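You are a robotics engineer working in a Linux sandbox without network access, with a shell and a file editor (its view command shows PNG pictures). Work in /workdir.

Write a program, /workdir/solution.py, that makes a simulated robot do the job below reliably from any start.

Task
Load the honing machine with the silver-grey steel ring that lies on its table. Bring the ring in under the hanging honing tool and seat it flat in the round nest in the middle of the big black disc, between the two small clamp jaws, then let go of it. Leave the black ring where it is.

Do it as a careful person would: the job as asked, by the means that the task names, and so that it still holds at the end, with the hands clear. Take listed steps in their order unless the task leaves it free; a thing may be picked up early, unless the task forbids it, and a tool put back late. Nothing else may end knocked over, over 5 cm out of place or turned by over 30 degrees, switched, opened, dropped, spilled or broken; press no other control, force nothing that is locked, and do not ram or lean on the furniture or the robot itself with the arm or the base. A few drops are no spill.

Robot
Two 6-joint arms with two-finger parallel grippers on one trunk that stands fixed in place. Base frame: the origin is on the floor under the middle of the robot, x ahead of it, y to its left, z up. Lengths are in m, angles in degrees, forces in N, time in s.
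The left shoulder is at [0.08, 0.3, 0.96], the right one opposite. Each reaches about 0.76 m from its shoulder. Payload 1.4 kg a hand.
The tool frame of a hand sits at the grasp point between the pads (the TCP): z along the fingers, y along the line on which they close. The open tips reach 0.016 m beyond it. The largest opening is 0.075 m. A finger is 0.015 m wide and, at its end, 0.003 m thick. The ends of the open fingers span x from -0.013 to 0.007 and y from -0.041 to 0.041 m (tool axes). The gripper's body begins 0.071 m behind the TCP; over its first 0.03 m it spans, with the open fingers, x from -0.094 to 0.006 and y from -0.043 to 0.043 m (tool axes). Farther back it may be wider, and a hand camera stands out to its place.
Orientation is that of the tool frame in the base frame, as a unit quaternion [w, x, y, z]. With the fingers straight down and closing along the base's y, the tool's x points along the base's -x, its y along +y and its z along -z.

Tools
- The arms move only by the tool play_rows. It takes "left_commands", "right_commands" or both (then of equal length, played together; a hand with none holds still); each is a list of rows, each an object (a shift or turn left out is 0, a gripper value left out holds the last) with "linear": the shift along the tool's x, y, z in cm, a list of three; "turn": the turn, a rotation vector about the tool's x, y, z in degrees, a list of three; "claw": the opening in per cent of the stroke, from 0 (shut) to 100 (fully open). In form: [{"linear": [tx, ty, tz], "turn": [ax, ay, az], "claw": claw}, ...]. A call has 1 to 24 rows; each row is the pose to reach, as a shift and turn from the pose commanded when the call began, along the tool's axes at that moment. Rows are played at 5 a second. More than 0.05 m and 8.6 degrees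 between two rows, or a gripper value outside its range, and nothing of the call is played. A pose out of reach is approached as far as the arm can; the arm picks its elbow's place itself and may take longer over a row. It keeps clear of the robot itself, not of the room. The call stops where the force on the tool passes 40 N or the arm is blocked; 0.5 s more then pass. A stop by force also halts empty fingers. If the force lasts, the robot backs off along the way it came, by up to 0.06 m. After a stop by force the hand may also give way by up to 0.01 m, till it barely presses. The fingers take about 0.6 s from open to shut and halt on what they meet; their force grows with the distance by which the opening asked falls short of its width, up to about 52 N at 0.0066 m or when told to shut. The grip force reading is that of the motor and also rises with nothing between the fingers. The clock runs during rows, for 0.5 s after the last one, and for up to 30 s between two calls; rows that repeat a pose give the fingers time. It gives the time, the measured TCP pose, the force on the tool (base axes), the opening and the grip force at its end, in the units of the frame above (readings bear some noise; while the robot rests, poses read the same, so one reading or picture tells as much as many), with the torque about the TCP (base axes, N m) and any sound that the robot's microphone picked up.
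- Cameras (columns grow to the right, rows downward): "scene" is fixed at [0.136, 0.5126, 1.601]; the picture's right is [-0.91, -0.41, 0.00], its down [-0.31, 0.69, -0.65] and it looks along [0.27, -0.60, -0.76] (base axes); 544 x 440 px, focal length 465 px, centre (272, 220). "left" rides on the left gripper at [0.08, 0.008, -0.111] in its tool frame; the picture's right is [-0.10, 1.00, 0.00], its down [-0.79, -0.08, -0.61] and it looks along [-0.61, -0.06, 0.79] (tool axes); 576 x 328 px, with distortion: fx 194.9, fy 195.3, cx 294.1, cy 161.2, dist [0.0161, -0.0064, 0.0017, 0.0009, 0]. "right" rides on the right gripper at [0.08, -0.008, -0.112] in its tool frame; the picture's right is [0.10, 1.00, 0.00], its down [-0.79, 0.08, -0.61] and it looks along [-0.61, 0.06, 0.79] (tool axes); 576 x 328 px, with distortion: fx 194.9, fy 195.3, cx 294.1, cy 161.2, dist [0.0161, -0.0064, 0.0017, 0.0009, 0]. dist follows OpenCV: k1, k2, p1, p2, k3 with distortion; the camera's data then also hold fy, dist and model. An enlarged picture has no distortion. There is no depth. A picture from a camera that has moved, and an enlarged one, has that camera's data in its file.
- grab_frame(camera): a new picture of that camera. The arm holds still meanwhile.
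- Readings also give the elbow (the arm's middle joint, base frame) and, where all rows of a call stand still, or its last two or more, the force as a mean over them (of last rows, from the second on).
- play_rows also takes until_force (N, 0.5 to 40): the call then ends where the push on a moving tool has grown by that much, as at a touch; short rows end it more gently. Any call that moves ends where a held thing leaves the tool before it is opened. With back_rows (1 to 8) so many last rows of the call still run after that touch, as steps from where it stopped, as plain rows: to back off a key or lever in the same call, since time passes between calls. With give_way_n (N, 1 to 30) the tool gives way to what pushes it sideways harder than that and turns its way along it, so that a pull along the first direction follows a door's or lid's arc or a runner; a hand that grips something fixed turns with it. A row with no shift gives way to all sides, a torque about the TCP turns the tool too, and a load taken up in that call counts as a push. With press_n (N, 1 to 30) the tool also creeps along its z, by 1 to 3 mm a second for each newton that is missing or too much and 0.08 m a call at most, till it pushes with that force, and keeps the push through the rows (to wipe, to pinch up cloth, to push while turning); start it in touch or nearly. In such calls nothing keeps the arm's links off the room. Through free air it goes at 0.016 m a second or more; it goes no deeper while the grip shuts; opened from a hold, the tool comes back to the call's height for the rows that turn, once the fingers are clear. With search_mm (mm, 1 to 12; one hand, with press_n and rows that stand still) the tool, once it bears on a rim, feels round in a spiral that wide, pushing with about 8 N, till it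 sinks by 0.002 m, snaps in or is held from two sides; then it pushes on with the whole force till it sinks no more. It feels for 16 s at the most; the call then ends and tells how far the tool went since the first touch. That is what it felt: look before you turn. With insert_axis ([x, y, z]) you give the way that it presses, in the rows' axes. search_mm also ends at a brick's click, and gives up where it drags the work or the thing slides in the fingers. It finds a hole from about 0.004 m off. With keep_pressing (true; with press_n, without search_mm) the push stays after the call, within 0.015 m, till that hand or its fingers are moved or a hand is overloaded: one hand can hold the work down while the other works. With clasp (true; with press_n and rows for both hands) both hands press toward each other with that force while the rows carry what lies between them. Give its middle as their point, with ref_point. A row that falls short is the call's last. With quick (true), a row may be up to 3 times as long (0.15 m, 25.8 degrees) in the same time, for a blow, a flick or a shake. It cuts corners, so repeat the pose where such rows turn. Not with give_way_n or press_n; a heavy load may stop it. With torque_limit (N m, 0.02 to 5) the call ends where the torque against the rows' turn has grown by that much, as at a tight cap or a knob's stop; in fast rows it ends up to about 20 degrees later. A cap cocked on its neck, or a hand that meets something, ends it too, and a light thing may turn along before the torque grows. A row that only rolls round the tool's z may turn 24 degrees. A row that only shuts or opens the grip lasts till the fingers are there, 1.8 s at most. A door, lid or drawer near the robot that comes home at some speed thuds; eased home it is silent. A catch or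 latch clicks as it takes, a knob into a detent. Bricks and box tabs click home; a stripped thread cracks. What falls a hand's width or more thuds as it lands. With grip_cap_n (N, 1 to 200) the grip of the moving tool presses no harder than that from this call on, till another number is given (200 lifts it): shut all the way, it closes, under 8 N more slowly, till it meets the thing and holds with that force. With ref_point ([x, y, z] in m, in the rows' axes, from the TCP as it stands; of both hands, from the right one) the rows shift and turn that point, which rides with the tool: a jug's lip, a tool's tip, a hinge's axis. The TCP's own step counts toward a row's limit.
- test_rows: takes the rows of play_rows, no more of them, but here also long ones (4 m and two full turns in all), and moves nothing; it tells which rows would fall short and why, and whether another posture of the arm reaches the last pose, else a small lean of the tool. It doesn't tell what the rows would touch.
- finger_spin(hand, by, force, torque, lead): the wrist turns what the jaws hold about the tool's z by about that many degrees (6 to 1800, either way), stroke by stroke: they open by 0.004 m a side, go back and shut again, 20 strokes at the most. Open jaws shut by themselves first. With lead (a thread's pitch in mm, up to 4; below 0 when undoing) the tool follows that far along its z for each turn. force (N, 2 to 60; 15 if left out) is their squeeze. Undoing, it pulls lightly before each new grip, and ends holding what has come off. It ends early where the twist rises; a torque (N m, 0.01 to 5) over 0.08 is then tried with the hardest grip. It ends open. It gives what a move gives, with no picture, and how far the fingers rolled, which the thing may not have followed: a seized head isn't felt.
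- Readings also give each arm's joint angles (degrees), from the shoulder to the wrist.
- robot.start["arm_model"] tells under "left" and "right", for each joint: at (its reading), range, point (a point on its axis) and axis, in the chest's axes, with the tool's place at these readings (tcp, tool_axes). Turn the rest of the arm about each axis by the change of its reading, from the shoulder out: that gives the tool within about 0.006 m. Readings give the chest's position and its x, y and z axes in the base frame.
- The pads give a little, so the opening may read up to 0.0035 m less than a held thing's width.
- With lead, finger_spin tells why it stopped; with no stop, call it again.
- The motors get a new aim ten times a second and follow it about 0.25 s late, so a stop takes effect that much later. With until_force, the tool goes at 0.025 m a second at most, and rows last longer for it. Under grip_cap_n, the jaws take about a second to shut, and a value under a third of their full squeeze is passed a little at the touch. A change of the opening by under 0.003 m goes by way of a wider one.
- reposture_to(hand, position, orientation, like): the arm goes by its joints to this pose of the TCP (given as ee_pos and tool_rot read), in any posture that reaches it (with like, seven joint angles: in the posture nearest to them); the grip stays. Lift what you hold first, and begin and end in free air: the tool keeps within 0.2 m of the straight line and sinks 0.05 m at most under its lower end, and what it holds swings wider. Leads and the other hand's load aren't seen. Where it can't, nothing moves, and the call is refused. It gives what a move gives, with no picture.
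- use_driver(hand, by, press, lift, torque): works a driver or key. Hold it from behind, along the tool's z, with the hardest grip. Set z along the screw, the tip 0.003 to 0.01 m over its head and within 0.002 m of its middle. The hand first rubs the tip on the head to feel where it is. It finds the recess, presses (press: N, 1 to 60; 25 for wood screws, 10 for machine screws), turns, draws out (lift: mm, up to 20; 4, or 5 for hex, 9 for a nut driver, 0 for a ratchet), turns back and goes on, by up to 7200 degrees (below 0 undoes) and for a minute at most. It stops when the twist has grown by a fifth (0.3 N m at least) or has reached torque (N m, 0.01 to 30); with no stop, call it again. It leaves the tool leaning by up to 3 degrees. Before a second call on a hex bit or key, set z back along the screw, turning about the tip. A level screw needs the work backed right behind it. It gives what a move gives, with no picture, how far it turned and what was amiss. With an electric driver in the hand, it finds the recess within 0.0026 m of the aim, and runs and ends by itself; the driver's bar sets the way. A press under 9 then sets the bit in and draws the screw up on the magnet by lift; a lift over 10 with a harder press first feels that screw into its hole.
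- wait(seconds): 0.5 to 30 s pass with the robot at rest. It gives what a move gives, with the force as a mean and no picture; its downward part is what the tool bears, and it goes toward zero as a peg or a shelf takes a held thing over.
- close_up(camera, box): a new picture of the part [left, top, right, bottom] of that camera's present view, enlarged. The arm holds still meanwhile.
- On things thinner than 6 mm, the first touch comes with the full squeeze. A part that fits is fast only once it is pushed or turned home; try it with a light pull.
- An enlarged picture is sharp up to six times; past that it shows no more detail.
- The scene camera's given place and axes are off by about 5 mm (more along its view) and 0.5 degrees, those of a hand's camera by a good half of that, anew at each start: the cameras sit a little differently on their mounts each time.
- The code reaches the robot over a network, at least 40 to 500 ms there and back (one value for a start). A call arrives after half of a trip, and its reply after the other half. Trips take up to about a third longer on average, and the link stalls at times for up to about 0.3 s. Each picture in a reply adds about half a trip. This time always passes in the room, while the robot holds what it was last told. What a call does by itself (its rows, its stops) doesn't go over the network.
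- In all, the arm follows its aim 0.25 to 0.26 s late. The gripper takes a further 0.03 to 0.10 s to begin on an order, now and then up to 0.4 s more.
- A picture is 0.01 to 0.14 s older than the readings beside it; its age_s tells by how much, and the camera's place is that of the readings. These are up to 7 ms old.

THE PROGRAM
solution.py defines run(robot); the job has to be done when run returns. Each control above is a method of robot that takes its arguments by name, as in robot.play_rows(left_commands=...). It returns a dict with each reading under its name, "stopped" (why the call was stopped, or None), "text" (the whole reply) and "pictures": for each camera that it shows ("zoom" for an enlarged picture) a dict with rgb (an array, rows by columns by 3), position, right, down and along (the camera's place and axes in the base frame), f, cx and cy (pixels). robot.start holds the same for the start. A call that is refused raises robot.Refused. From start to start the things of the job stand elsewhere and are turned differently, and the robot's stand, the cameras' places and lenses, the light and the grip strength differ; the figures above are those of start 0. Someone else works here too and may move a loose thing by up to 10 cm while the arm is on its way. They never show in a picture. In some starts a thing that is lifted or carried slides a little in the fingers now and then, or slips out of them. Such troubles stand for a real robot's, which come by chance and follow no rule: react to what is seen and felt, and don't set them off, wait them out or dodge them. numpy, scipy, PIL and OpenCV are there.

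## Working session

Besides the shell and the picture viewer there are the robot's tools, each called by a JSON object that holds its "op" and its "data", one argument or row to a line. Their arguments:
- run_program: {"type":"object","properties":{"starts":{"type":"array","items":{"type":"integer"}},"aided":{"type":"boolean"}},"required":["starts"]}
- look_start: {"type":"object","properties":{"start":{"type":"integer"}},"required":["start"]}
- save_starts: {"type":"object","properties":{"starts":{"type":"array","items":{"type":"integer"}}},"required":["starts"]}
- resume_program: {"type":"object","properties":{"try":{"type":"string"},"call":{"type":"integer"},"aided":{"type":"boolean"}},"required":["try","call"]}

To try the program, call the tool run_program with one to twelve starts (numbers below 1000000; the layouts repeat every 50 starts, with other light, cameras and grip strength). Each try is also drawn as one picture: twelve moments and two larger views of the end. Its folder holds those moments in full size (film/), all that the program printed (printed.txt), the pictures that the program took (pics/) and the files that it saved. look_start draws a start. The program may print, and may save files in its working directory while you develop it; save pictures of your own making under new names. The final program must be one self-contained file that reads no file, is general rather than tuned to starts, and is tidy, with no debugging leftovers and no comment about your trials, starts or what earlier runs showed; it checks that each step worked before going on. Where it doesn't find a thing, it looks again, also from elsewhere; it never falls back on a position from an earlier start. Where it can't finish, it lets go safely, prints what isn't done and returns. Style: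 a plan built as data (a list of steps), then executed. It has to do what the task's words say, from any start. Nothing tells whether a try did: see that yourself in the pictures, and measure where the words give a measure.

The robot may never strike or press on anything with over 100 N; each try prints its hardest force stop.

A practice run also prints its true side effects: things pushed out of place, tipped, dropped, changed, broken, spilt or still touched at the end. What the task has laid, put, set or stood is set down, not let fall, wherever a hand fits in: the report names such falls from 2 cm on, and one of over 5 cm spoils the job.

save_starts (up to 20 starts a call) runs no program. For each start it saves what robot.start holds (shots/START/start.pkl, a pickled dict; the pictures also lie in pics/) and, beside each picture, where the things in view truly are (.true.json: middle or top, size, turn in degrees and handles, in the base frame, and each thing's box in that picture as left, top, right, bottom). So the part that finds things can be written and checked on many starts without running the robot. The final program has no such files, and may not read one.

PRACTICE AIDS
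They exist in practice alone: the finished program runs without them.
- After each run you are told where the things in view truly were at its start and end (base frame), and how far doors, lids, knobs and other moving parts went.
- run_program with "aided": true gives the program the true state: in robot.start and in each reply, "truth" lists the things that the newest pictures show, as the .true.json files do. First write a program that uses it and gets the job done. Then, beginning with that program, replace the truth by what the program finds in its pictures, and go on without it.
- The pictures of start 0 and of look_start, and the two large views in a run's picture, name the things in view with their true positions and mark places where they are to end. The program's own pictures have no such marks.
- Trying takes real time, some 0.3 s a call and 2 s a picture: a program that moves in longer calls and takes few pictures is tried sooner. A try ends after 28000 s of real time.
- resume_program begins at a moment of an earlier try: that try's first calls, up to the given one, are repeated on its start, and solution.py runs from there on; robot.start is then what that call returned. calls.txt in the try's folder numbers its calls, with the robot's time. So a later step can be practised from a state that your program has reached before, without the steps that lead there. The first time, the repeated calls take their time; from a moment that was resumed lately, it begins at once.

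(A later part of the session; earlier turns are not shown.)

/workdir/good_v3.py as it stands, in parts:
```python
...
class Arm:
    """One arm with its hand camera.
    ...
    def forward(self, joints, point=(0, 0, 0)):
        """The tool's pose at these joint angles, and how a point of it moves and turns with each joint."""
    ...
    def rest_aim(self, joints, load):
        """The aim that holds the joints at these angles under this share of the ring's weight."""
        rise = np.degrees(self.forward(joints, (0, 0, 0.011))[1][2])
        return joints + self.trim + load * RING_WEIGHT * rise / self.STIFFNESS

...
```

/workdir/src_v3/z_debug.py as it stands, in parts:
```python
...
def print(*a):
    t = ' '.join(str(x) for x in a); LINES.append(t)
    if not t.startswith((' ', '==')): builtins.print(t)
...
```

```bash
cd /workdir && cp good_v3.py solution.py; cat > t21.py <<'E'
import pickle,numpy as np,sys
from scipy.spatial.transform import Rotation as R
np.set_printoptions(precision=2,suppress=True,linewidth=220)
D=pickle.load(open(sys.argv[1]+'/exp.pkl','rb')); print(D['machine'],R.from_matrix(D['twist']).as_rotvec(degrees=True))
rows=[d for d in D['data'] if d['kind']=='rows']
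print(len(rows),sum(bool(d['stop']) for d in rows), 'reposture stops',[d['r']['stopped'] for d in D['data'] if d['kind']!='rows'])
print(rows[0]['r']['text'])
for pl in (-0.2,-0.06):
    out=[]
    for d in rows:
        if d['place'][0]!=pl: continue
        e=1000*np.linalg.norm(d['cmd'][0]-d['at'][0]); a=np.degrees(R.from_matrix(d['cmd'][1]@d['at'][1].T).magnitude())
        out.append((e,a,bool(d['stop']),d['rows'],d['aim']-d['q0'],d['aim']-d['a0'],d['r']['left_wrist_force']))
    print('place',pl)
    for o in sorted(out,key=lambda o:o[0]): print('%.1f %.1f'%o[:2],'STOP' if o[2] else '    ',o[3],o[4],o[5],o[6])
E
python3 t21.py runs/033_start90 | cut -c1-150 | awk 'NR<30 || /STOP|place/ || NR%3==0'
```

```text
[0.67 0.05 0.92] [-0.42  6.17  2.33]
220 62 reposture stops [None, None, None, None, None, None, None, None, None, None, None, None, None, None, None, None, None, None, None, None, None, 
t: 33.1
left_ee_pos: [0.4589, 0.0491, 1.0129]
left_tool_rot: [0.573, 0.054, 0.816, -0.064]
left_wrist_force: [-1.8, 2.4, -3.1]
left_torque: [-0.06, 0.03, 0.03]
left_grip_width: 0.0596
left_gripper_force: 52.0
left_joint angles: [40.8, 3.7, 0.0, 119.7, -10.8, 118.7, 13.9]
left_elbow: [0.0872, 0.2759, 1.2229]
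right_ee_pos: [0.3944, -0.3011, 0.8844]
right_tool_rot: [-0.005, -0.001, 1.0, 0.002]
right_wrist_force: [0.6, -0.5, 1.2]
right_torque: [0.0, 0.0, 0.02]
right_grip_width: 0.0749
right_gripper_force: 0.0
right_joint angles: [-0.2, 26.8, 0.0, 93.4, 60.4, 89.8, -0.3]
right_elbow: [0.1966, -0.2985, 1.1969]
left joints allow a turn about the tool's z of: [130.0, -100.0]
chest position: [0.0003, 0.0001, 0.96]
chest axes: [[1.0, 0.0, -0.0001], [0.0, 1.0, 0.0], [0.0001, 0.0, 1.0]]
place -0.2
26.2 5.0      1 [ 0.3  -0.72 -0.97 -3.31  0.73 -0.05] [ 0.29  0.63  0.68  0.28  0.14 -0.04] [2.5, -2.9, -1.6]
26.2 5.0      2 [ 0.15 -0.55 -0.97 -3.65  0.46 -0.53] [ 0.13  1.01  0.03  0.08  0.08 -0.47] [0.2, -0.5, -2.4]
28.1 5.9      8 [ 0.07 -0.69 -0.68 -4.5   0.84 -0.12] [-0.03  0.57  0.06  0.22  0.06 -0.42] [0.2, 0.5, -2.6]
28.2 5.3      1 [ 0.32 -0.8  -0.97 -3.7   0.95 -0.43] [ 0.36  0.76  0.39  0.3   0.31 -0.56] [-0.3, 1.1, -2.7]
28.2 6.0      8 [ 0.25 -0.63 -0.81 -4.3   1.05  0.36] [ 0.18  0.49  0.41 -0.74  0.37  0.07] [0.7, -0.5, -2.0]
28.2 5.4      1 [ 0.33 -0.87 -1.04 -3.35  0.33  0.34] [ 0.25  0.23  0.37  0.03 -0.41  0.21] [1.2, -0.9, -2.9]
28.3 5.5      2 [ 0.15 -1.03 -0.92 -3.41  0.73  0.13] [ 0.14  0.29  0.31  0.6   0.24 -0.16] [1.4, -0.7, -2.1]
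28.9 6.0      4 [-0.14 -0.99 -0.73 -4.05  0.62  0.35] [-0.28  0.03 -0.05  0.55 -0.17  0.23] [1.6, -0.8, -1.8]
29.8 5.7      2 [ 0.05 -0.59 -1.5  -3.33  1.06  0.31] [-0.03  0.5  -0.54  0.7   0.51  0.03] [-2.7, 0.6, -2.3]
30.1 6.1      4 [-0.2  -0.76 -0.99 -4.2   0.44  0.22] [-0.27  0.13  0.47 -0.38 -0.33  0.01] [-1.9, 1.5, -3.5]
30.5 6.4      4 [ 0.25 -1.02 -0.57 -4.7   0.89  0.13] [ 0.09  0.41  0.61 -0.92  0.01  0.2 ] [-0.5, 1.6, -2.7]
31.2 6.4      1 [-0.02 -0.99 -0.87 -4.34  0.46  0.28] [ 0.06  0.47  0.01 -0.15 -0.37  0.24] [0.0, -0.5, -2.0]
31.4 6.1      4 [-0.11 -1.15 -0.86 -4.11  0.61 -0.06] [-0.06 -0.05  0.35  0.03  0.18 -0.23] [0.1, -1.1, -3.7]
31.9 6.0      8 [ 0.18 -0.99 -1.37 -3.46  0.88  0.21] [ 0.12 -0.1   0.24  0.4   0.3   0.23] [-1.0, 1.0, -3.8]
32.1 6.2      8 [-0.14 -0.76 -1.38 -3.87  0.55  0.37] [-0.3  -0.07 -0.4   0.13 -0.28  0.28] [-1.8, 0.0, -4.3]
32.3 6.2      4 [ 0.33 -0.84 -1.23 -4.1   0.6  -0.02] [ 0.12  0.29  0.04  0.24 -0.35  0.11] [-0.4, 2.4, -3.7]
32.4 6.1      2 [-0.13 -1.45 -0.9  -3.75  0.34 -0.02] [-0.29 -0.1   0.18  0.5  -0.55  0.08] [0.5, -1.1, -4.1]
32.6 6.4      2 [ 0.12 -0.69 -1.26 -4.42  0.88 -0.11] [ 0.12  0.61  0.24 -0.06  0.38 -0.21] [-3.1, 2.6, -5.1]
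33.3 6.3      1 [ 0.06 -0.75 -1.47 -4.02  0.68  0.1 ] [ 0.    0.69 -0.09 -0.2  -0.35  0.07] [-1.0, 1.3, -6.1]
33.6 5.9      1 [ 0.09 -1.26 -1.45 -3.22  0.75 -0.08] [-0.04 -0.41 -0.21  0.79  0.15 -0.13] [0.9, -0.7, -4.9]
33.9 6.3      8 [-0.05 -1.49 -0.99 -3.84  0.9  -0.26] [-0.18 -0.25  0.4   0.05 -0.05 -0.39] [1.6, -0.7, -2.6]
34.2 6.5      4 [-0.13 -1.61 -1.04 -3.59  0.52  0.5 ] [-0.12 -0.08  0.5   0.16  0.18  0.21] [0.3, -1.4, -4.2]
34.5 6.6      1 [ 0.15 -1.11 -1.21 -4.23  0.43  0.17] [ 0.18  0.57  0.35  0.12 -0.25  0.21] [-0.9, 0.7, -4.7]
34.8 6.6      1 [ 0.16 -1.35 -1.08 -4.14  0.88 -0.1 ] [ 0.17 -0.47 -0.09 -0.23  0.08 -0.23] [1.2, -1.5, -3.8]
35.0 6.7      4 [ 0.4  -0.93 -1.21 -4.66  0.66 -0.22] [ 0.24  0.14 -0.38 -0.69 -0.19 -0.32] [0.2, 1.0, -4.4]
35.1 6.2      8 [-0.18 -1.19 -1.5  -3.63  0.51 -0.29] [-0.3  -0.26 -0.36  0.25 -0.44 -0.42] [-1.4, 1.4, -5.6]
35.1 6.5      2 [ 0.05 -0.89 -1.61 -3.96  0.58 -0.02] [ 0.05 -0.12 -0.52  0.24  0.04 -0.25] [-2.5, 3.0, -5.1]
35.3 6.2      4 [ 0.26 -1.44 -1.49 -3.22  1.02 -0.07] [ 0.3  -0.46  0.19  0.75  0.42 -0.09] [0.7, -0.6, -4.8]
35.5 6.7      4 [ 0.21 -1.13 -1.27 -4.35  0.95 -0.13] [ 0.2   0.16  0.06 -0.44  0.35 -0.46] [-0.7, 0.2, -5.2]
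36.1 6.7      1 [-0.1  -1.43 -1.38 -3.67  0.86  0.34] [-0.22 -0.04 -0.08  0.21  0.26  0.07] [0.6, -1.4, -3.4]
36.4 7.0      2 [ 0.05 -1.18 -1.28 -4.43  1.25  0.02] [-0.11 -0.43  0.29 -0.41  0.37  0.02] [-1.0, 1.3, -5.5]
37.0 6.6      1 [ 0.1  -1.34 -1.65 -3.5   0.69  0.09] [-0.07 -0.04 -0.12  0.61 -0.25 -0.23] [-1.1, -0.4, -3.4]
37.1 7.1      8 [-0.04 -0.89 -1.59 -4.5  -0.02  0.27] [-0.05  0.55 -0.25 -0.95 -0.57  0.47] [-1.5, 1.0, -4.3]
37.3 6.8      2 [ 0.01 -1.29 -1.51 -3.98  0.72 -0.08] [ 0.05 -0.52 -0.13 -0.11  0.07 -0.35] [-0.7, 0.0, -4.9]
37.7 6.9      8 [ 0.04 -1.65 -1.3  -3.86  1.08 -0.06] [-0.04 -0.53  0.06  0.21  0.12  0.15] [-0.7, 0.3, -5.1]
38.0 7.2      8 [-0.02 -1.3  -1.53 -4.1   0.64  0.42] [-0.06  0.25 -0.47 -0.3   0.05  0.43] [-1.4, 0.3, -3.8]
38.3 7.3      4 [ 0.05 -1.16 -1.53 -4.45  0.83  0.3 ] [-0.06 -0.49 -0.4  -0.58  0.12  0.11] [0.3, 0.6, -4.5]
38.6 7.2      8 [ 0.12 -1.44 -1.48 -4.1   1.06  0.24] [-0.   -0.45 -0.08 -0.04  0.35  0.21] [-0.3, -0.4, -4.6]
38.9 7.4      8 [-0.04 -0.89 -1.68 -4.77  0.61  0.02] [ 0.    0.52 -0.07 -0.91  0.05 -0.06] [-0.1, -0.2, -3.3]
39.8 7.0      4 [-0.1  -1.55 -1.6  -3.95  0.95 -0.33] [-0.19 -0.78 -0.06 -0.09  0.2  -0.52] [-0.3, -0.1, -4.1]
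40.9 7.6      1 [ 0.34 -1.58 -1.56 -4.26  0.84  0.35] [ 0.26 -0.45 -0.53 -0.15  0.38  0.37] [3.0, -3.0, -4.4]
place -0.06
34.0 5.8      4 [ 0.2  -1.42 -0.68 -3.68  0.3  -0.04] [ 0.19  0.75  0.7   0.49 -0.2  -0.17] [1.8, -1.5, -2.7]
39.1 6.7      8 [ 0.15 -1.46 -0.98 -4.23  0.8   0.01] [ 0.19  0.29  0.53 -0.27  0.62 -0.08] [-1.9, 2.0, -3.4]
40.3 6.6      2 [-0.   -1.31 -1.53 -3.73  0.83  0.07] [ 0.09 -0.14 -0.3  -0.15  0.23  0.09] [0.3, -0.5, -3.0]
40.6 6.8 STOP 8 [ 0.06 -1.61 -0.97 -4.27  0.71 -0.33] [ 0.11  0.91 -0.27 -0.26 -0.09 -0.37] [-0.6, -0.6, -2.0]
40.8 7.0      8 [-0.14 -1.44 -1.17 -4.27  0.98  0.21] [-0.05 -0.26 -0.24 -0.58  0.29  0.23] [-0.9, -1.3, -3.9]
41.2 7.1      1 [-0.19 -1.52 -1.04 -4.47  0.66  0.03] [-0.09 -0.25 -0.1  -0.89 -0.04 -0.05] [0.4, 0.4, -5.1]
42.0 7.1      8 [ 0.36 -1.27 -1.52 -4.26  1.01  0.1 ] [ 0.16 -0.1  -0.58 -0.58  0.31  0.12] [-3.5, 2.8, -4.4]
42.4 7.2 STOP 1 [ 0.27 -1.46 -1.21 -4.6   0.67 -0.31] [ 0.16 -0.19 -0.27 -0.82 -0.02 -0.09] [0.2, -0.6, -1.3]
43.7 7.5 STOP 4 [-0.07 -1.7  -1.08 -4.59  0.55  0.27] [-0.02  0.26  0.52 -0.4  -0.02  0.14] [0.3, -0.1, -2.1]
43.9 7.0      1 [ 0.23 -1.75 -1.46 -3.75  0.86 -0.09] [ 0.22 -0.33 -0.42  0.63  0.1  -0.13] [-4.3, 2.7, -5.1]
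44.4 7.4 STOP 8 [ 0.16 -1.74 -1.1  -4.65  0.51 -0.3 ] [ 0.2   0.17  0.14 -0.71 -0.01 -0.36] [1.1, 0.0, -1.4]
44.4 7.5 STOP 8 [-0.15 -1.53 -1.44 -4.37  1.01  0.16] [-0.15 -0.16 -0.31 -0.98  0.21  0.28] [0.6, 0.4, -2.5]
44.9 7.5 STOP 2 [ 0.02 -1.38 -1.65 -4.47  0.69  0.07] [-0.09 -0.11 -0.61 -0.78 -0.1  -0.01] [0.2, -0.1, -1.4]
45.1 7.3 STOP 8 [ 0.11 -2.09 -1.02 -4.16  0.6  -0.  ] [ 0.02  0.19  0.39  0.14 -0.3   0.07] [-0.1, -0.4, -0.8]
45.8 7.5 STOP 8 [ 0.08 -1.87 -1.18 -4.5   0.76 -0.25] [ 0.07 -0.5  -0.05 -0.82  0.07 -0.23] [0.4, -0.1, -1.8]
46.0 7.3 STOP 4 [ 0.   -1.78 -1.64 -3.81  0.78 -0.02] [ 0.1  -0.51 -0.7  -0.23  0.19 -0.1 ] [1.0, -0.1, -2.0]
46.3 7.4 STOP 8 [ 0.27 -1.83 -1.54 -3.97  0.33  0.22] [ 0.3   0.16 -0.32  0.13 -0.22  0.07] [-0.4, -0.9, -1.7]
46.4 7.7 STOP 8 [-0.13 -2.15 -0.94 -4.46  0.38  0.26] [-0.21  0.59  0.08 -0.16 -0.41  0.2 ] [0.0, 0.1, -2.1]
46.5 7.2 STOP 2 [-0.26 -2.   -1.44 -3.8   0.67 -0.32] [-0.33  0.1  -0.32 -0.03  0.23 -0.18] [1.1, -1.1, -1.9]
46.8 7.3      2 [-0.09 -2.4  -0.84 -4.21  0.56 -0.38] [ 0.01 -1.12  0.02  0.09  0.24 -0.32] [5.8, -2.7, -2.8]
46.9 7.2 STOP 2 [ 0.18 -2.42 -0.94 -3.98  0.57 -0.3 ] [ 0.07 -1.04 -0.1  -0.19 -0.12 -0.27] [0.4, 0.1, -0.8]
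47.0 7.6      2 [-0.07 -1.71 -1.63 -4.26  0.53 -0.01] [-0.03  0.38 -0.55  0.36  0.13 -0.05] [-2.3, 1.4, -5.1]
47.1 7.3 STOP 8 [-0.29 -2.12 -1.31 -3.95  0.5  -0.37] [-0.19 -0.85 -0.38 -0.17  0.   -0.25] [0.3, -0.8, -1.7]
47.2 7.2 STOP 4 [ 0.15 -2.34 -1.11 -3.88  0.33 -0.34] [ 0.14 -0.97 -0.28 -0.3  -0.27 -0.21] [-0.3, -0.6, -1.4]
47.2 7.7      1 [ 0.04 -1.64 -1.62 -4.53  0.31 -0.25] [ 0.03 -0.46 -0.58 -1.04 -0.18 -0.12] [-6.2, 4.3, -6.1]
47.5 8.1 STOP 8 [ 0.26 -1.98 -1.02 -5.    0.29  0.24] [ 0.28  0.04  0.2  -0.4  -0.34  0.03] [0.0, -0.4, -1.4]
47.5 7.6      1 [ 0.03 -1.54 -1.98 -4.07  0.79  0.  ] [ 0.03 -0.17 -0.84 -0.19  0.29  0.03] [-2.8, 1.2, -4.8]
47.8 7.8 STOP 4 [ 0.19 -1.78 -1.55 -4.47  0.47  0.09] [ 0.16 -0.34  0.43 -0.4  -0.31  0.08] [-0.2, 0.1, -2.0]
47.9 7.7      1 [-0.17 -2.14 -1.24 -4.28  0.41 -0.03] [-0.08 -0.87 -0.21 -0.4  -0.29 -0.01] [-4.9, 2.2, -5.8]
48.6 7.9      2 [ 0.05 -1.81 -1.62 -4.44  0.72  0.07] [ 0.05 -0.54 -0.68 -0.46  0.03  0.09] [-2.6, 1.2, -4.4]
48.7 7.8 STOP 8 [-0.1  -2.21 -1.18 -4.43  0.44 -0.24] [-0.1  -0.83 -0.25 -0.84 -0.26 -0.22] [0.6, -0.8, -0.6]
48.7 7.9 STOP 1 [-0.11 -1.87 -1.48 -4.64  0.51 -0.41] [-0.21 -0.3  -0.48 -0.18 -0.22 -0.5 ] [-0.2, -0.4, -2.0]
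49.1 7.9 STOP 8 [-0.02 -2.45 -0.99 -4.31  0.96  0.15] [-0.12 -1.08 -0.06 -0.53  0.27  0.17] [0.2, -0.3, -1.1]
49.1 7.5 STOP 2 [-0.11 -2.2  -1.6  -3.67  0.65 -0.05] [-0.12 -0.83 -0.46 -0.09  0.16 -0.02] [0.1, 0.3, -1.9]
49.2 7.7 STOP 2 [ 0.25 -2.17 -1.43 -4.13  0.44  0.01] [ 0.24  0.13 -0.49 -0.01 -0.12  0.29] [0.4, -0.3, -0.3]
49.4 8.1 STOP 2 [ 0.02 -2.2  -1.25 -4.46  0.5   0.34] [ 0.03 -0.68 -0.   -0.09 -0.16  0.21] [0.4, 0.0, -1.3]
49.9 7.6 STOP 8 [ 0.03 -2.2  -1.64 -3.78  0.69 -0.24] [ 0.12  0.03 -0.6   0.17  0.26 -0.23] [-0.6, 0.4, -1.5]
49.9 8.1 STOP 1 [ 0.18 -2.18 -1.22 -4.68  0.82  0.09] [ 0.14  0.07  0.09 -0.71  0.27  0.09] [0.4, -0.1, -1.0]
49.9 7.7 STOP 8 [-0.08 -2.48 -1.29 -3.88  0.32  0.12] [ 0.04 -0.91 -0.11  0.4  -0.32 -0.07] [-0.4, -0.2, -1.3]
49.9 7.7 STOP 8 [-0.05 -2.3  -1.49 -3.81  1.08  0.17] [-0.06 -0.93 -0.56 -0.23  0.29  0.19] [0.0, -1.3, -1.1]
50.1 7.8 STOP 1 [ 0.17 -1.86 -1.99 -3.92  0.74  0.03] [ 0.07 -0.58 -0.85 -0.54  0.14  0.15] [0.2, 0.3, -1.6]
50.2 8.1 STOP 4 [-0.08 -2.09 -1.42 -4.61  0.55 -0.11] [ 0.   -0.31 -0.46 -0.5   0.29  0.07] [0.7, -0.1, -1.5]
50.6 7.8 STOP 1 [-0.26 -2.61 -1.17 -3.91  0.67  0.07] [-0.31 -1.15 -0.19  0.43 -0.12  0.06] [0.0, 0.2, -2.4]
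50.9 8.1 STOP 4 [ 0.15 -2.02 -1.57 -4.62  0.78 -0.28] [ 0.14 -0.94 -0.73 -1.03  0.09 -0.16] [0.9, 1.1, -2.0]
51.0 8.0 STOP 4 [ 0.03 -2.55 -1.19 -4.15  0.94  0.07] [ 0.02 -1.07 -0.06 -0.66  0.24  0.09] [-0.3, -0.3, -2.4]
51.1 7.9 STOP 8 [ 0.01 -2.36 -1.42 -4.15  0.71 -0.14] [ 0.11 -1.19 -0.59 -0.47  0.31 -0.12] [-0.5, 0.1, -2.2]
51.2 8.2 STOP 4 [-0.05 -1.89 -1.83 -4.46  0.69  0.07] [-0.15 -0.68 -0.3  -0.73 -0.24  0.01] [-0.1, -0.3, -2.1]
51.3 7.9      8 [-0.01 -2.28 -1.61 -4.    0.9  -0.07] [ 0.09 -1.1  -0.47 -0.31  0.21 -0.15] [-1.5, 1.3, -4.9]
51.5 7.6 STOP 2 [-0.06 -2.57 -1.46 -3.68  0.29 -0.2 ] [-0.01 -0.36 -0.43  0.81  0.12 -0.28] [0.9, -0.6, -1.5]
51.5 8.3 STOP 8 [ 0.01 -2.37 -1.1  -4.92  0.7  -0.22] [ 0.01 -1.3  -0.26 -1.04  0.1  -0.2 ] [-0.2, -0.8, -1.4]
51.7 8.2      1 [ 0.07 -2.7  -1.   -4.36  0.64  0.22] [ 0.16 -1.32 -0.07 -0.78  0.25  0.24] [4.0, -1.2, -5.3]
51.7 7.7 STOP 8 [-0.04 -2.27 -1.93 -3.47  0.63 -0.04] [-0.04 -1.29 -0.79 -0.18  0.23 -0.02] [0.5, -0.6, -2.0]
51.7 8.4 STOP 8 [ 0.06 -2.14 -1.44 -4.79  0.67  0.13] [ 0.11 -0.52 -0.34 -0.84  0.16  0.09] [0.9, -1.4, -1.5]
51.7 8.2 STOP 1 [ 0.31 -2.59 -1.17 -4.27  0.65  0.34] [ 0.26 -1.12  0.03 -0.41  0.19  0.45] [0.1, -0.2, -0.6]
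52.4 8.2 STOP 4 [-0.13 -2.67 -1.19 -4.2   0.71  0.15] [-0.14 -1.5  -0.15 -0.72  0.01  0.17] [0.8, -0.5, -1.4]
52.7 8.2 STOP 4 [-0.08 -2.73 -1.19 -4.11  1.01  0.24] [-0.17 -0.64 -0.04 -0.31  0.48  0.12] [0.3, 0.8, -1.6]
52.9 8.2 STOP 1 [-0.28 -2.72 -1.14 -4.33  0.41  0.09] [-0.18 -1.34 -0.2  -0.45 -0.18  0.12] [0.4, -0.5, -1.8]
53.2 8.3 STOP 2 [ 0.24 -2.31 -1.69 -4.25  0.33  0.09] [ 0.14 -1.04 -0.66 -0.16 -0.27  0.21] [0.2, -0.2, -2.3]
53.2 8.3      1 [-0.24 -2.31 -1.67 -4.25  0.68  0.08] [-0.14 -0.94 -0.43 -0.67 -0.01  0.1 ] [3.9, -2.4, -4.9]
53.5 8.3 STOP 8 [ 0.02 -2.52 -1.44 -4.33  0.58 -0.04] [-0.08 -1.05 -0.5  -0.75 -0.11 -0.02] [0.1, -0.6, -1.6]
53.9 8.6 STOP 1 [ 0.11 -2.84 -0.92 -4.72  0.68  0.23] [ 0.1  -1.47 -0.08 -0.84 -0.01  0.25] [-0.8, 0.0, -1.6]
54.2 8.7 STOP 1 [ 0.02 -2.37 -1.48 -4.8   0.71 -0.06] [ 0.02 -0.99 -0.25 -0.91 -0.08 -0.04] [0.5, -0.4, -1.4]
54.3 8.5 STOP 8 [-0.19 -2.28 -1.76 -4.42  0.84 -0.12] [-0.37 -0.75 -0.16  0.05 -0.07 -0.24] [0.6, -0.6, -1.5]
54.4 8.5 STOP 2 [ 0.01 -2.39 -1.61 -4.56  0.51 -0.19] [ 0.11 -1.12 -0.47 -0.47 -0.09 -0.16] [-0.4, -0.2, -2.6]
54.8 8.3 STOP 4 [ 0.04 -2.79 -1.32 -4.28  0.43 -0.3 ] [ 0.03 -1.41 -0.48 -0.5   0.04 -0.28] [0.6, 0.1, -0.8]
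54.8 8.5 STOP 2 [ 0.29 -2.33 -1.82 -4.31  0.83  0.04] [ 0.18 -0.96 -0.68 -0.62  0.14  0.16] [0.0, 0.5, -2.4]
54.9 8.7 STOP 4 [-0.   -2.06 -2.07 -4.46  0.91  0.23] [-0.01 -0.88 -0.74 -0.98  0.11  0.25] [-0.9, -0.4, -1.6]
55.1 8.1 STOP 1 [-0.15 -2.57 -1.84 -3.76  0.53 -0.19] [-0.15 -1.19 -0.81 -0.08 -0.17 -0.07] [-0.1, -0.6, -2.5]
55.5 8.5 STOP 2 [-0.02 -2.49 -1.71 -4.37  0.21 -0.28] [ 0.02 -1.05 -0.54 -0.11 -0.47 -0.49] [1.0, -1.1, -2.2]
56.3 8.5 STOP 2 [ 0.1  -2.76 -1.54 -4.22  0.34 -0.09] [ 0.06 -1.05 -0.02 -0.06 -0.2  -0.07] [-0.6, 0.8, -0.8]
56.7 8.4 STOP 8 [ 0.12 -2.62 -1.88 -4.    0.38 -0.28] [ 0.11 -1.25 -0.84 -0.41 -0.11 -0.16] [0.6, 0.5, -1.5]
56.9 8.6 STOP 8 [ 0.12 -2.68 -1.76 -4.12  0.74  0.04] [ 0.12 -1.51 -0.82 -0.54  0.05  0.06] [0.0, -0.9, -1.1]
57.0 8.7 STOP 4 [-0.12 -2.64 -1.69 -4.41  0.19 -0.24] [-0.02 -1.47 -0.66 -0.83 -0.11 -0.22] [0.1, -0.3, -1.7]
57.2 8.8 STOP 2 [ 0.32 -2.73 -1.68 -4.21  0.29  0.35] [ 0.26 -0.52 -0.11  0.24 -0.29  0.16] [-0.2, 0.6, -1.5]
57.8 8.8 STOP 1 [-0.18 -2.75 -1.6  -4.51  0.54 -0.15] [-0.17 -1.23 -0.52 -0.4  -0.1   0.15] [-0.9, 0.1, -1.5]
58.6 9.0 STOP 1 [-0.05 -2.66 -1.75 -4.6   0.83 -0.07] [-0.03 -0.77 -0.61 -0.42 -0.03  0.1 ] [0.5, 0.8, -2.0]
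58.8 8.8 STOP 8 [-0.03 -2.78 -1.77 -4.35  0.3  -0.24] [-0.03 -1.51 -0.64 -0.67 -0.3  -0.21] [0.1, -1.1, -2.6]
58.9 8.9 STOP 2 [ 0.16 -2.89 -1.65 -4.38  0.28 -0.1 ] [ 0.16 -1.51 -0.61 -0.3  -0.21 -0.08] [0.4, 0.4, -1.1]
```

```bash
cd /workdir && cat > t22.py <<'E'
import pickle,numpy as np,sys,glob,types,importlib.util
from scipy.spatial.transform import Rotation as R
np.set_printoptions(precision=1,suppress=True,linewidth=220)
import good_v3 as S
st=pickle.load(open('shots/0/start.pkl','rb'))
arm=S.Arm(types.SimpleNamespace(start=st),'left')
D=pickle.load(open('runs/033_start90/exp.pkl','rb'))
rows=[d for d in D['data'] if d['kind']=='rows' and d['place'][0]==-0.06]
f=lambda a,q:1000*(arm.forward(a)[0].place-arm.forward(q)[0].place)
print('pass',np.sort([np.linalg.norm(f(d['aim'],d['q'])) for d in rows if not d['stop']]))
print('stop',np.sort([np.linalg.norm(f(d['aim'],d['q0'])) for d in rows if d['stop']]))
out=[]
for d in sorted(glob.glob('runs/02[0-9]_start*')+glob.glob('runs/032*')):
    try: L=pickle.load(open(d+'/log.pkl','rb')); M=pickle.load(open(d+'/moves.pkl','rb'))
    except Exception as e: continue
    off=None
    for l in L:
        if l['tag'].startswith('centre') and l['truth']:
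            n=[t for t in l['truth'] if t['name']=='honing nest']; fs=[x for x in l['fits'] if x['name']=='NEST']
            if n and fs: off=1000*(max(fs,key=lambda x:x['sup'])['pose'][0]-n[0]['top']); nest=n[0]['top']
    if off is None: continue
    errs=[f(arm.rest_aim(m['q'],1.0)+m['lag'],m['q']) for m in M if m['load']==1.0 and np.abs(m['lag']).max()<3]
    e=max(errs,key=lambda e:np.linalg.norm(e+off))
    out.append((np.linalg.norm(e+off),d[5:],off,e,nest))
for o in sorted(out,key=lambda o:-o[0])[:30]: print('%.0f'%o[0],*o[1:])
print(np.percentile([o[2] for o in out],[0,10,50,90,100],axis=0))
E
python3 t22.py
```

```text
pass [36.5 36.6 39.3 39.4 39.5 39.6 39.8 39.9 40.4 40.5 40.6 41.  41.1 41.2 41.2 41.3 41.9 42.5 44.3 44.4 44.5 44.8 45.  45.2 45.6 45.7 45.8 45.8 45.9 46.  46.2 46.2 46.6 46.9 47.1 47.4 47.6 47.8 48.4 48.9 49.1 49.5 49.9
 50.7 51.5 51.6 52.1 52.2]
stop [40.6 42.4 43.7 44.4 44.4 44.9 45.1 45.8 46.  46.3 46.4 46.5 46.9 47.1 47.2 47.5 47.8 48.7 48.7 49.1 49.1 49.3 49.4 49.9 49.9 49.9 49.9 50.1 50.2 50.6 50.9 51.  51.1 51.2 51.5 51.5 51.7 51.7 51.7 52.4 52.7 52.9 53.2
 53.5 53.9 54.2 54.3 54.4 54.8 54.8 54.9 55.1 55.5 56.3 56.7 56.9 57.  57.2 57.8 58.6 58.8 58.9]
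88 026_start209 [-6.7 -8.  26.6] [ 8.8 -0.9 60.6] [0.68, 0.02, 0.89]
80 021_start12 [-1.  -4.9 11.1] [10.3 -2.1 68. ] [0.73, 0.07, 0.89]
76 032_start40 [-11.5  -9.5  33.4] [10.4 -2.9 41.2] [0.68, 0.07, 0.89]
75 032_start90 [-11.6  -9.2  33.7] [ 8.8 -5.4 40.3] [0.68, 0.07, 0.89]
75 021_start9 [-6.2 -6.4 24.6] [ 9.8 -9.7 49. ] [0.68, 0.02, 0.89]
75 029_start40 [-7.7 -7.6 33.4] [ 6.4 -2.9 41. ] [0.68, 0.07, 0.89]
74 032_start140 [-12.1  -9.3  33.8] [ 9.3 -3.5 39.1] [0.68, 0.07, 0.89]
74 020_start4 [-3.4  3.5 18.5] [12.1 -4.7 55. ] [0.63, -0.03, 0.89]
69 021_start5 [ 0.6  1.3 11.6] [ 8.7 -9.  56.4] [0.68, 0.02, 0.89]
67 020_start12 [-0.8 -4.2  9.4] [10.7 -2.9 56.9] [0.73, 0.07, 0.89]
67 021_start14 [-2.8 -1.5 21.3] [12.6 -9.1 44.4] [0.68, 0.07, 0.89]
66 026_start214 [-3.2 -0.3 22.9] [11.4 -2.4 42.3] [0.68, 0.07, 0.89]
64 026_start216 [2.5 0.4 9.7] [12.2 -9.9 52.4] [0.73, 0.02, 0.89]
63 024_start4 [-3.6  4.4 18.2] [11.9 -4.9 44.6] [0.63, -0.03, 0.89]
63 021_start4 [-3.6  3.3 18.6] [11.8 -4.2 44. ] [0.63, -0.03, 0.89]
61 024_start12 [-0.7 -4.  10.3] [12.3 -8.7 48.3] [0.73, 0.07, 0.89]
60 020_start2 [ 5.9  2.4 -1.4] [14.5 -6.3 57.8] [0.68, 0.02, 0.89]
60 026_start205 [ 0.2  0.1 10.5] [12.5 -9.3 47.2] [0.68, 0.02, 0.89]
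59 020_start13 [11.9  0.9 -5.4] [13.  -3.9 59.3] [0.73, 0.02, 0.89]
58 021_start2 [ 6.5  3.3 -1.5] [10.7 -9.3 56.5] [0.68, 0.02, 0.89]
58 020_start3 [10.7 -2.7 -9.6] [14.6 -4.9 61. ] [0.68, -0.03, 0.89]
58 025_start4 [-2.9  2.5 18. ] [11.8 -2.  38.9] [0.63, -0.03, 0.89]
56 024_start7 [-2.1  3.8 16. ] [11.6 -3.5 39.6] [0.63, -0.03, 0.89]
56 021_start7 [-1.8  2.8 16. ] [11.4 -2.9 39.4] [0.63, -0.03, 0.89]
53 021_start8 [ 4.5 -0.4  2.4] [13.3 -5.7 46.8] [0.68, -0.03, 0.89]
52 026_start211 [ 7.1  0.5 -3.2] [11.8 -4.6 51.8] [0.73, 0.02, 0.89]
52 026_start206 [10.7  4.3 -6.9] [13.5 -5.  53.1] [0.73, 0.02, 0.89]
51 024_start22 [3.6 1.  0.3] [ 12.2 -11.   47.5] [0.68, 0.02, 0.89]
51 024_start13 [12.9  1.7 -7. ] [13.3 -3.6 51. ] [0.73, 0.02, 0.89]
51 025_start22 [3.6 1.6 0.3] [ 12.3 -11.   46.8] [0.68, 0.02, 0.89]
[[-12.1  -9.5 -10.3]
 [ -6.4  -7.   -8.9]
 [  4.1  -0.3   1.1]
 [ 10.7   3.3  25.6]
 [ 14.7   4.4  33.8]]
```

```bash
cd /workdir && cat > t23.py <<'E'
import pickle,numpy as np,types
np.set_printoptions(precision=2,suppress=True,linewidth=220)
import good_v3 as S
st=pickle.load(open('shots/0/start.pkl','rb'))
arm=S.Arm(types.SimpleNamespace(start=st),'left')
D=pickle.load(open('runs/033_start90/exp.pkl','rb'))
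f=lambda a,q:1000*(arm.forward(a)[0].place-arm.forward(q)[0].place)
t0=0
for i,d in enumerate(D['data']):
    t=d['r']['t']
    if d['kind']=='rows' and d['place'][0]==-0.06:
        print(i,'STOP' if d['stop'] else '    ',d['rows'],'dt %.1f'%(t-t0),'e0 %.0f e1 %.0f'%(np.linalg.norm(f(d['aim'],d['q0'])),np.linalg.norm(f(d['aim'],d['q']))),'cmdstep',f(d['aim'],d['a0']).round(0),'moved',f(d['q'],d['q0']).round(0),'z %.0f'%(1000*d['r']['left_ee_pos'][2]))
    t0=t
E
python3 t23.py
```

```text
112 STOP 8 dt 3.9 e0 52 e1 76 cmdstep [ 1.  1. 20.] moved [ -9.   4. -22.] z 976
114 STOP 4 dt 3.0 e0 47 e1 74 cmdstep [-1. -2. 13.] moved [-10.   4. -25.] z 972
116 STOP 4 dt 3.0 e0 46 e1 72 cmdstep [ 1. -1. 12.] moved [ -9.   5. -24.] z 972
118      2 dt 2.1 e0 51 e1 49 cmdstep [ 2.  1. 17.] moved [1. 1. 2.] z 998
119 STOP 4 dt 2.1 e0 44 e1 70 cmdstep [-0.  0. -5.] moved [ -9.   4. -24.] z 974
121      1 dt 1.9 e0 40 e1 40 cmdstep [ 0. -3.  4.] moved [-0. -1.  0.] z 995
122      2 dt 1.1 e0 54 e1 52 cmdstep [-1.  1. 15.] moved [0. 0. 2.] z 998
123 STOP 8 dt 2.9 e0 46 e1 73 cmdstep [ 1.  0. -6.] moved [ -9.   5. -25.] z 972
125      1 dt 2.0 e0 52 e1 50 cmdstep [-1. -1. 17.] moved [ 0. -0.  2.] z 998
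126      1 dt 0.9 e0 46 e1 46 cmdstep [ 1.  3. -4.] moved [ 0.  2. -0.] z 997
127 STOP 8 dt 2.8 e0 50 e1 75 cmdstep [ 1. -1.  4.] moved [ -9.   3. -24.] z 973
129 STOP 2 dt 2.7 e0 55 e1 78 cmdstep [ 1. -2. 18.] moved [ -9.   3. -21.] z 972
131 STOP 8 dt 3.9 e0 44 e1 68 cmdstep [3. 1. 8.] moved [ -8.   6. -22.] z 972
133 STOP 8 dt 3.8 e0 47 e1 73 cmdstep [ 1.  2. 12.] moved [ -9.   6. -24.] z 972
135      4 dt 2.5 e0 46 e1 46 cmdstep [ 2. -3.  9.] moved [0. 0. 0.] z 995
136 STOP 8 dt 2.9 e0 54 e1 77 cmdstep [1. 4. 9.] moved [ -8.   5. -21.] z 974
138 STOP 1 dt 2.4 e0 53 e1 78 cmdstep [ 0.  1. 17.] moved [ -9.   6. -23.] z 971
140 STOP 1 dt 2.4 e0 50 e1 75 cmdstep [ 2. -2. 15.] moved [-10.   4. -23.] z 972
142      8 dt 3.4 e0 40 e1 40 cmdstep [ 0. -1.  5.] moved [-1. -2.  0.] z 996
143 STOP 1 dt 1.4 e0 58 e1 82 cmdstep [ 1.  1. 18.] moved [ -8.   6. -22.] z 973
145      4 dt 2.5 e0 41 e1 41 cmdstep [ 1. -1.  7.] moved [-0. -1.  0.] z 996
146 STOP 1 dt 1.7 e0 49 e1 73 cmdstep [2. 1. 8.] moved [ -9.   4. -23.] z 974
148 STOP 4 dt 3.0 e0 57 e1 81 cmdstep [ 1. -0. 23.] moved [ -8.   4. -22.] z 974
150 STOP 2 dt 2.6 e0 47 e1 72 cmdstep [-1. -0. 12.] moved [-10.   2. -23.] z 972
152 STOP 8 dt 3.8 e0 51 e1 77 cmdstep [ 0. -0. 19.] moved [ -9.   4. -24.] z 974
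154      2 dt 2.1 e0 49 e1 45 cmdstep [ 1. -1. 13.] moved [ 1. -1.  3.] z 998
155      2 dt 1.1 e0 47 e1 46 cmdstep [-2.  4.  2.] moved [0. 1. 1.] z 999
156 STOP 8 dt 2.9 e0 41 e1 68 cmdstep [ 2. -2. -6.] moved [-10.   3. -25.] z 974
158 STOP 4 dt 3.0 e0 51 e1 75 cmdstep [ 2. -2. 19.] moved [ -9.   3. -22.] z 976
160 STOP 8 dt 3.8 e0 49 e1 74 cmdstep [ 0.  2. 13.] moved [ -9.   5. -24.] z 972
162      2 dt 2.1 e0 53 e1 52 cmdstep [ 1.  1. 17.] moved [0. 1. 1.] z 996
163      2 dt 1.2 e0 48 e1 49 cmdstep [ 2. -1. -4.] moved [ 1.  1. -1.] z 996
164      8 dt 2.3 e0 54 e1 49 cmdstep [-2.  0.  5.] moved [ 1. -0.  5.] z 999
165      4 dt 1.6 e0 34 e1 37 cmdstep [ -2.  -1. -15.] moved [-1. -2. -3.] z 997
166      8 dt 2.4 e0 49 e1 48 cmdstep [ 1.  0. 12.] moved [0. 1. 1.] z 998
167 STOP 2 dt 1.6 e0 51 e1 76 cmdstep [-1.  1.  4.] moved [ -9.   5. -23.] z 975
169      4 dt 2.5 e0 42 e1 41 cmdstep [ 0. -1.  7.] moved [ 0. -0.  1.] z 995
170 STOP 4 dt 2.1 e0 50 e1 75 cmdstep [ 2. -0.  9.] moved [ -9.   4. -23.] z 972
172 STOP 1 dt 2.4 e0 54 e1 79 cmdstep [-1. -1. 19.] moved [ -9.   4. -24.] z 971
174      2 dt 2.2 e0 37 e1 37 cmdstep [ 1. -0.  4.] moved [-0. -1.  0.] z 998
175      2 dt 1.1 e0 47 e1 46 cmdstep [-1.  2. 11.] moved [0. 1. 1.] z 998
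176 STOP 2 dt 1.7 e0 49 e1 76 cmdstep [ 0. -4.  3.] moved [-10.   3. -25.] z 974
178 STOP 2 dt 2.6 e0 54 e1 79 cmdstep [ 0. -1. 17.] moved [ -9.   4. -22.] z 970
180      1 dt 1.9 e0 48 e1 47 cmdstep [ 2. -1.  9.] moved [-0.  0.  1.] z 994
181 STOP 4 dt 2.0 e0 48 e1 71 cmdstep [-2. -2.  1.] moved [ -9.   3. -22.] z 971
183      1 dt 2.0 e0 46 e1 45 cmdstep [-0. -1. 11.] moved [-0. -1.  1.] z 997
184 STOP 4 dt 2.0 e0 53 e1 77 cmdstep [1. 3. 8.] moved [ -9.   6. -23.] z 974
186 STOP 2 dt 2.7 e0 59 e1 82 cmdstep [-1. -2. 21.] moved [ -9.   3. -21.] z 971
188 STOP 2 dt 2.6 e0 53 e1 76 cmdstep [-0. -3. 16.] moved [ -9.   3. -22.] z 972
190 STOP 2 dt 2.6 e0 49 e1 74 cmdstep [ 1.  1. 12.] moved [ -9.   4. -23.] z 971
192 STOP 4 dt 3.1 e0 51 e1 75 cmdstep [-0.  0. 14.] moved [ -9.   4. -22.] z 971
194 STOP 8 dt 3.8 e0 50 e1 74 cmdstep [ 1.  1. 15.] moved [ -9.   5. -23.] z 973
196      2 dt 2.1 e0 42 e1 41 cmdstep [ 1. -1.  7.] moved [-0. -1.  1.] z 996
197      4 dt 1.5 e0 44 e1 44 cmdstep [-0.  2.  3.] moved [ 0.  1. -0.] z 997
198 STOP 1 dt 1.5 e0 59 e1 83 cmdstep [ 1. -0. 14.] moved [ -9.   4. -23.] z 974
200      1 dt 1.9 e0 48 e1 47 cmdstep [ 0. -0. 12.] moved [1. 1. 1.] z 995
201      4 dt 1.6 e0 42 e1 42 cmdstep [ 1.  1. -6.] moved [ 0.  1. -0.] z 995
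202 STOP 8 dt 2.8 e0 50 e1 75 cmdstep [-2. -0.  9.] moved [-10.   4. -23.] z 971
204 STOP 1 dt 2.5 e0 54 e1 76 cmdstep [ 1. -1. 15.] moved [ -8.   4. -20.] z 972
206 STOP 8 dt 3.9 e0 46 e1 70 cmdstep [ 1. -1.  8.] moved [ -9.   4. -22.] z 971
208      1 dt 2.0 e0 47 e1 46 cmdstep [1. 1. 8.] moved [1. 1. 1.] z 993
209 STOP 8 dt 3.1 e0 46 e1 71 cmdstep [-1. -4.  0.] moved [-10.   2. -23.] z 970
211 STOP 2 dt 2.7 e0 45 e1 70 cmdstep [ 3. -1.  9.] moved [-10.   3. -23.] z 971
213      1 dt 2.0 e0 41 e1 40 cmdstep [2. 0. 7.] moved [1. 2. 1.] z 997
214      1 dt 0.9 e0 44 e1 46 cmdstep [-1. -2.  4.] moved [-1. -0. -2.] z 996
215      8 dt 2.4 e0 44 e1 43 cmdstep [ 2.  1. -3.] moved [1. 0. 1.] z 997
216 STOP 2 dt 1.6 e0 49 e1 73 cmdstep [-1. -0.  7.] moved [ -9.   4. -22.] z 974
218      1 dt 1.9 e0 53 e1 52 cmdstep [ 2.  1. 16.] moved [1. 3. 1.] z 994
219 STOP 2 dt 1.7 e0 57 e1 81 cmdstep [-2. -3.  5.] moved [-10.   2. -22.] z 971
221 STOP 4 dt 3.0 e0 55 e1 77 cmdstep [ 2. -1. 19.] moved [ -8.   4. -20.] z 974
223 STOP 8 dt 3.8 e0 57 e1 81 cmdstep [ 0. -2. 24.] moved [-10.   3. -22.] z 975
225      8 dt 3.3 e0 42 e1 41 cmdstep [ 2. -2.  8.] moved [-1. -2.  1.] z 998
226      2 dt 1.2 e0 41 e1 41 cmdstep [1. 2. 0.] moved [1. 2. 0.] z 998
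227      4 dt 1.5 e0 41 e1 40 cmdstep [-2.  1.  0.] moved [-0. -1.  0.] z 998
228      1 dt 1.0 e0 38 e1 39 cmdstep [ 0.  0. -2.] moved [ 1.  1. -1.] z 997
229 STOP 1 dt 1.5 e0 52 e1 75 cmdstep [-2. -2. 13.] moved [-10.   2. -22.] z 975
231 STOP 8 dt 3.8 e0 49 e1 72 cmdstep [ 1. -0. 13.] moved [ -9.   4. -22.] z 972
233 STOP 8 dt 3.9 e0 57 e1 80 cmdstep [ 1. -2. 21.] moved [-10.   3. -21.] z 973
235      8 dt 3.3 e0 50 e1 48 cmdstep [ 1.  1. 14.] moved [0. 1. 2.] z 996
236 STOP 8 dt 2.8 e0 47 e1 73 cmdstep [-1. -4. -1.] moved [-10.   3. -24.] z 972
238      2 dt 2.1 e0 46 e1 44 cmdstep [ 1.  1. 11.] moved [1. 2. 1.] z 997
239 STOP 8 dt 2.9 e0 44 e1 70 cmdstep [ 0. -2. -0.] moved [-10.   2. -23.] z 974
241 STOP 4 dt 3.0 e0 52 e1 77 cmdstep [ 0.  1. 19.] moved [ -9.   5. -23.] z 974
243      4 dt 2.5 e0 45 e1 44 cmdstep [-1. -2. 11.] moved [-0. -1.  0.] z 997
244 STOP 2 dt 1.7 e0 46 e1 72 cmdstep [3. 3. 2.] moved [ -9.   5. -24.] z 973
246 STOP 8 dt 3.8 e0 59 e1 80 cmdstep [ 1. -1. 23.] moved [ -8.   3. -20.] z 974
248 STOP 8 dt 3.8 e0 53 e1 77 cmdstep [ 1. -0. 17.] moved [ -9.   4. -22.] z 972
250      2 dt 2.1 e0 49 e1 47 cmdstep [ 2. -3. 14.] moved [1. 0. 2.] z 998
251      4 dt 1.5 e0 40 e1 40 cmdstep [-2.  4. -7.] moved [ 0.  1. -1.] z 998
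252 STOP 8 dt 2.9 e0 52 e1 74 cmdstep [ 1. -1. 11.] moved [ -8.   3. -20.] z 977
254      8 dt 3.2 e0 41 e1 41 cmdstep [2. 0. 7.] moved [1. 2. 0.] z 996
255 STOP 2 dt 1.7 e0 56 e1 80 cmdstep [-0. -1. 15.] moved [ -9.   4. -23.] z 974
257      2 dt 2.2 e0 40 e1 39 cmdstep [ 1. -1.  4.] moved [0. 1. 1.] z 996
258 STOP 4 dt 2.0 e0 51 e1 75 cmdstep [ 1.  0. 12.] moved [ -8.   5. -22.] z 974
260      1 dt 1.9 e0 47 e1 46 cmdstep [ 2. -2. 13.] moved [ 1. -0.  2.] z 998
261      4 dt 1.5 e0 46 e1 45 cmdstep [-0.  1.  0.] moved [ 0. -0.  0.] z 999
262      8 dt 2.4 e0 39 e1 40 cmdstep [-1.  0. -6.] moved [-1. -1. -0.] z 998
263 STOP 1 dt 1.4 e0 51 e1 76 cmdstep [-0.  3. 12.] moved [ -9.   5. -24.] z 975
265 STOP 8 dt 3.8 e0 52 e1 77 cmdstep [ 1. -0. 19.] moved [ -9.   4. -24.] z 975
267 STOP 1 dt 2.4 e0 42 e1 69 cmdstep [ 1. -3.  7.] moved [-10.   2. -24.] z 972
269 STOP 1 dt 2.4 e0 55 e1 79 cmdstep [ 1.  1. 19.] moved [ -9.   4. -22.] z 972
271      1 dt 1.9 e0 48 e1 47 cmdstep [ 1. -2. 13.] moved [0. 0. 0.] z 996
272      2 dt 1.2 e0 47 e1 46 cmdstep [ 1. -0. -1.] moved [1. 1. 1.] z 997
273 STOP 2 dt 1.6 e0 56 e1 80 cmdstep [-2. -0. 11.] moved [ -9.   3. -22.] z 975
275 STOP 4 dt 3.0 e0 55 e1 78 cmdstep [ 0. -0. 20.] moved [ -9.   4. -22.] z 974
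277      8 dt 3.3 e0 51 e1 51 cmdstep [ 0. -0. 16.] moved [0. 1. 0.] z 996
278 STOP 8 dt 2.8 e0 45 e1 71 cmdstep [-1. -1. -6.] moved [ -9.   4. -24.] z 972
280      2 dt 2.1 e0 53 e1 51 cmdstep [-1. -1. 18.] moved [-0. -1.  2.] z 996
281      1 dt 1.0 e0 47 e1 48 cmdstep [ 1. -0. -4.] moved [-0.  1. -1.] z 995
282 STOP 1 dt 1.4 e0 50 e1 75 cmdstep [ 0. -1.  1.] moved [ -9.   3. -23.] z 972
```

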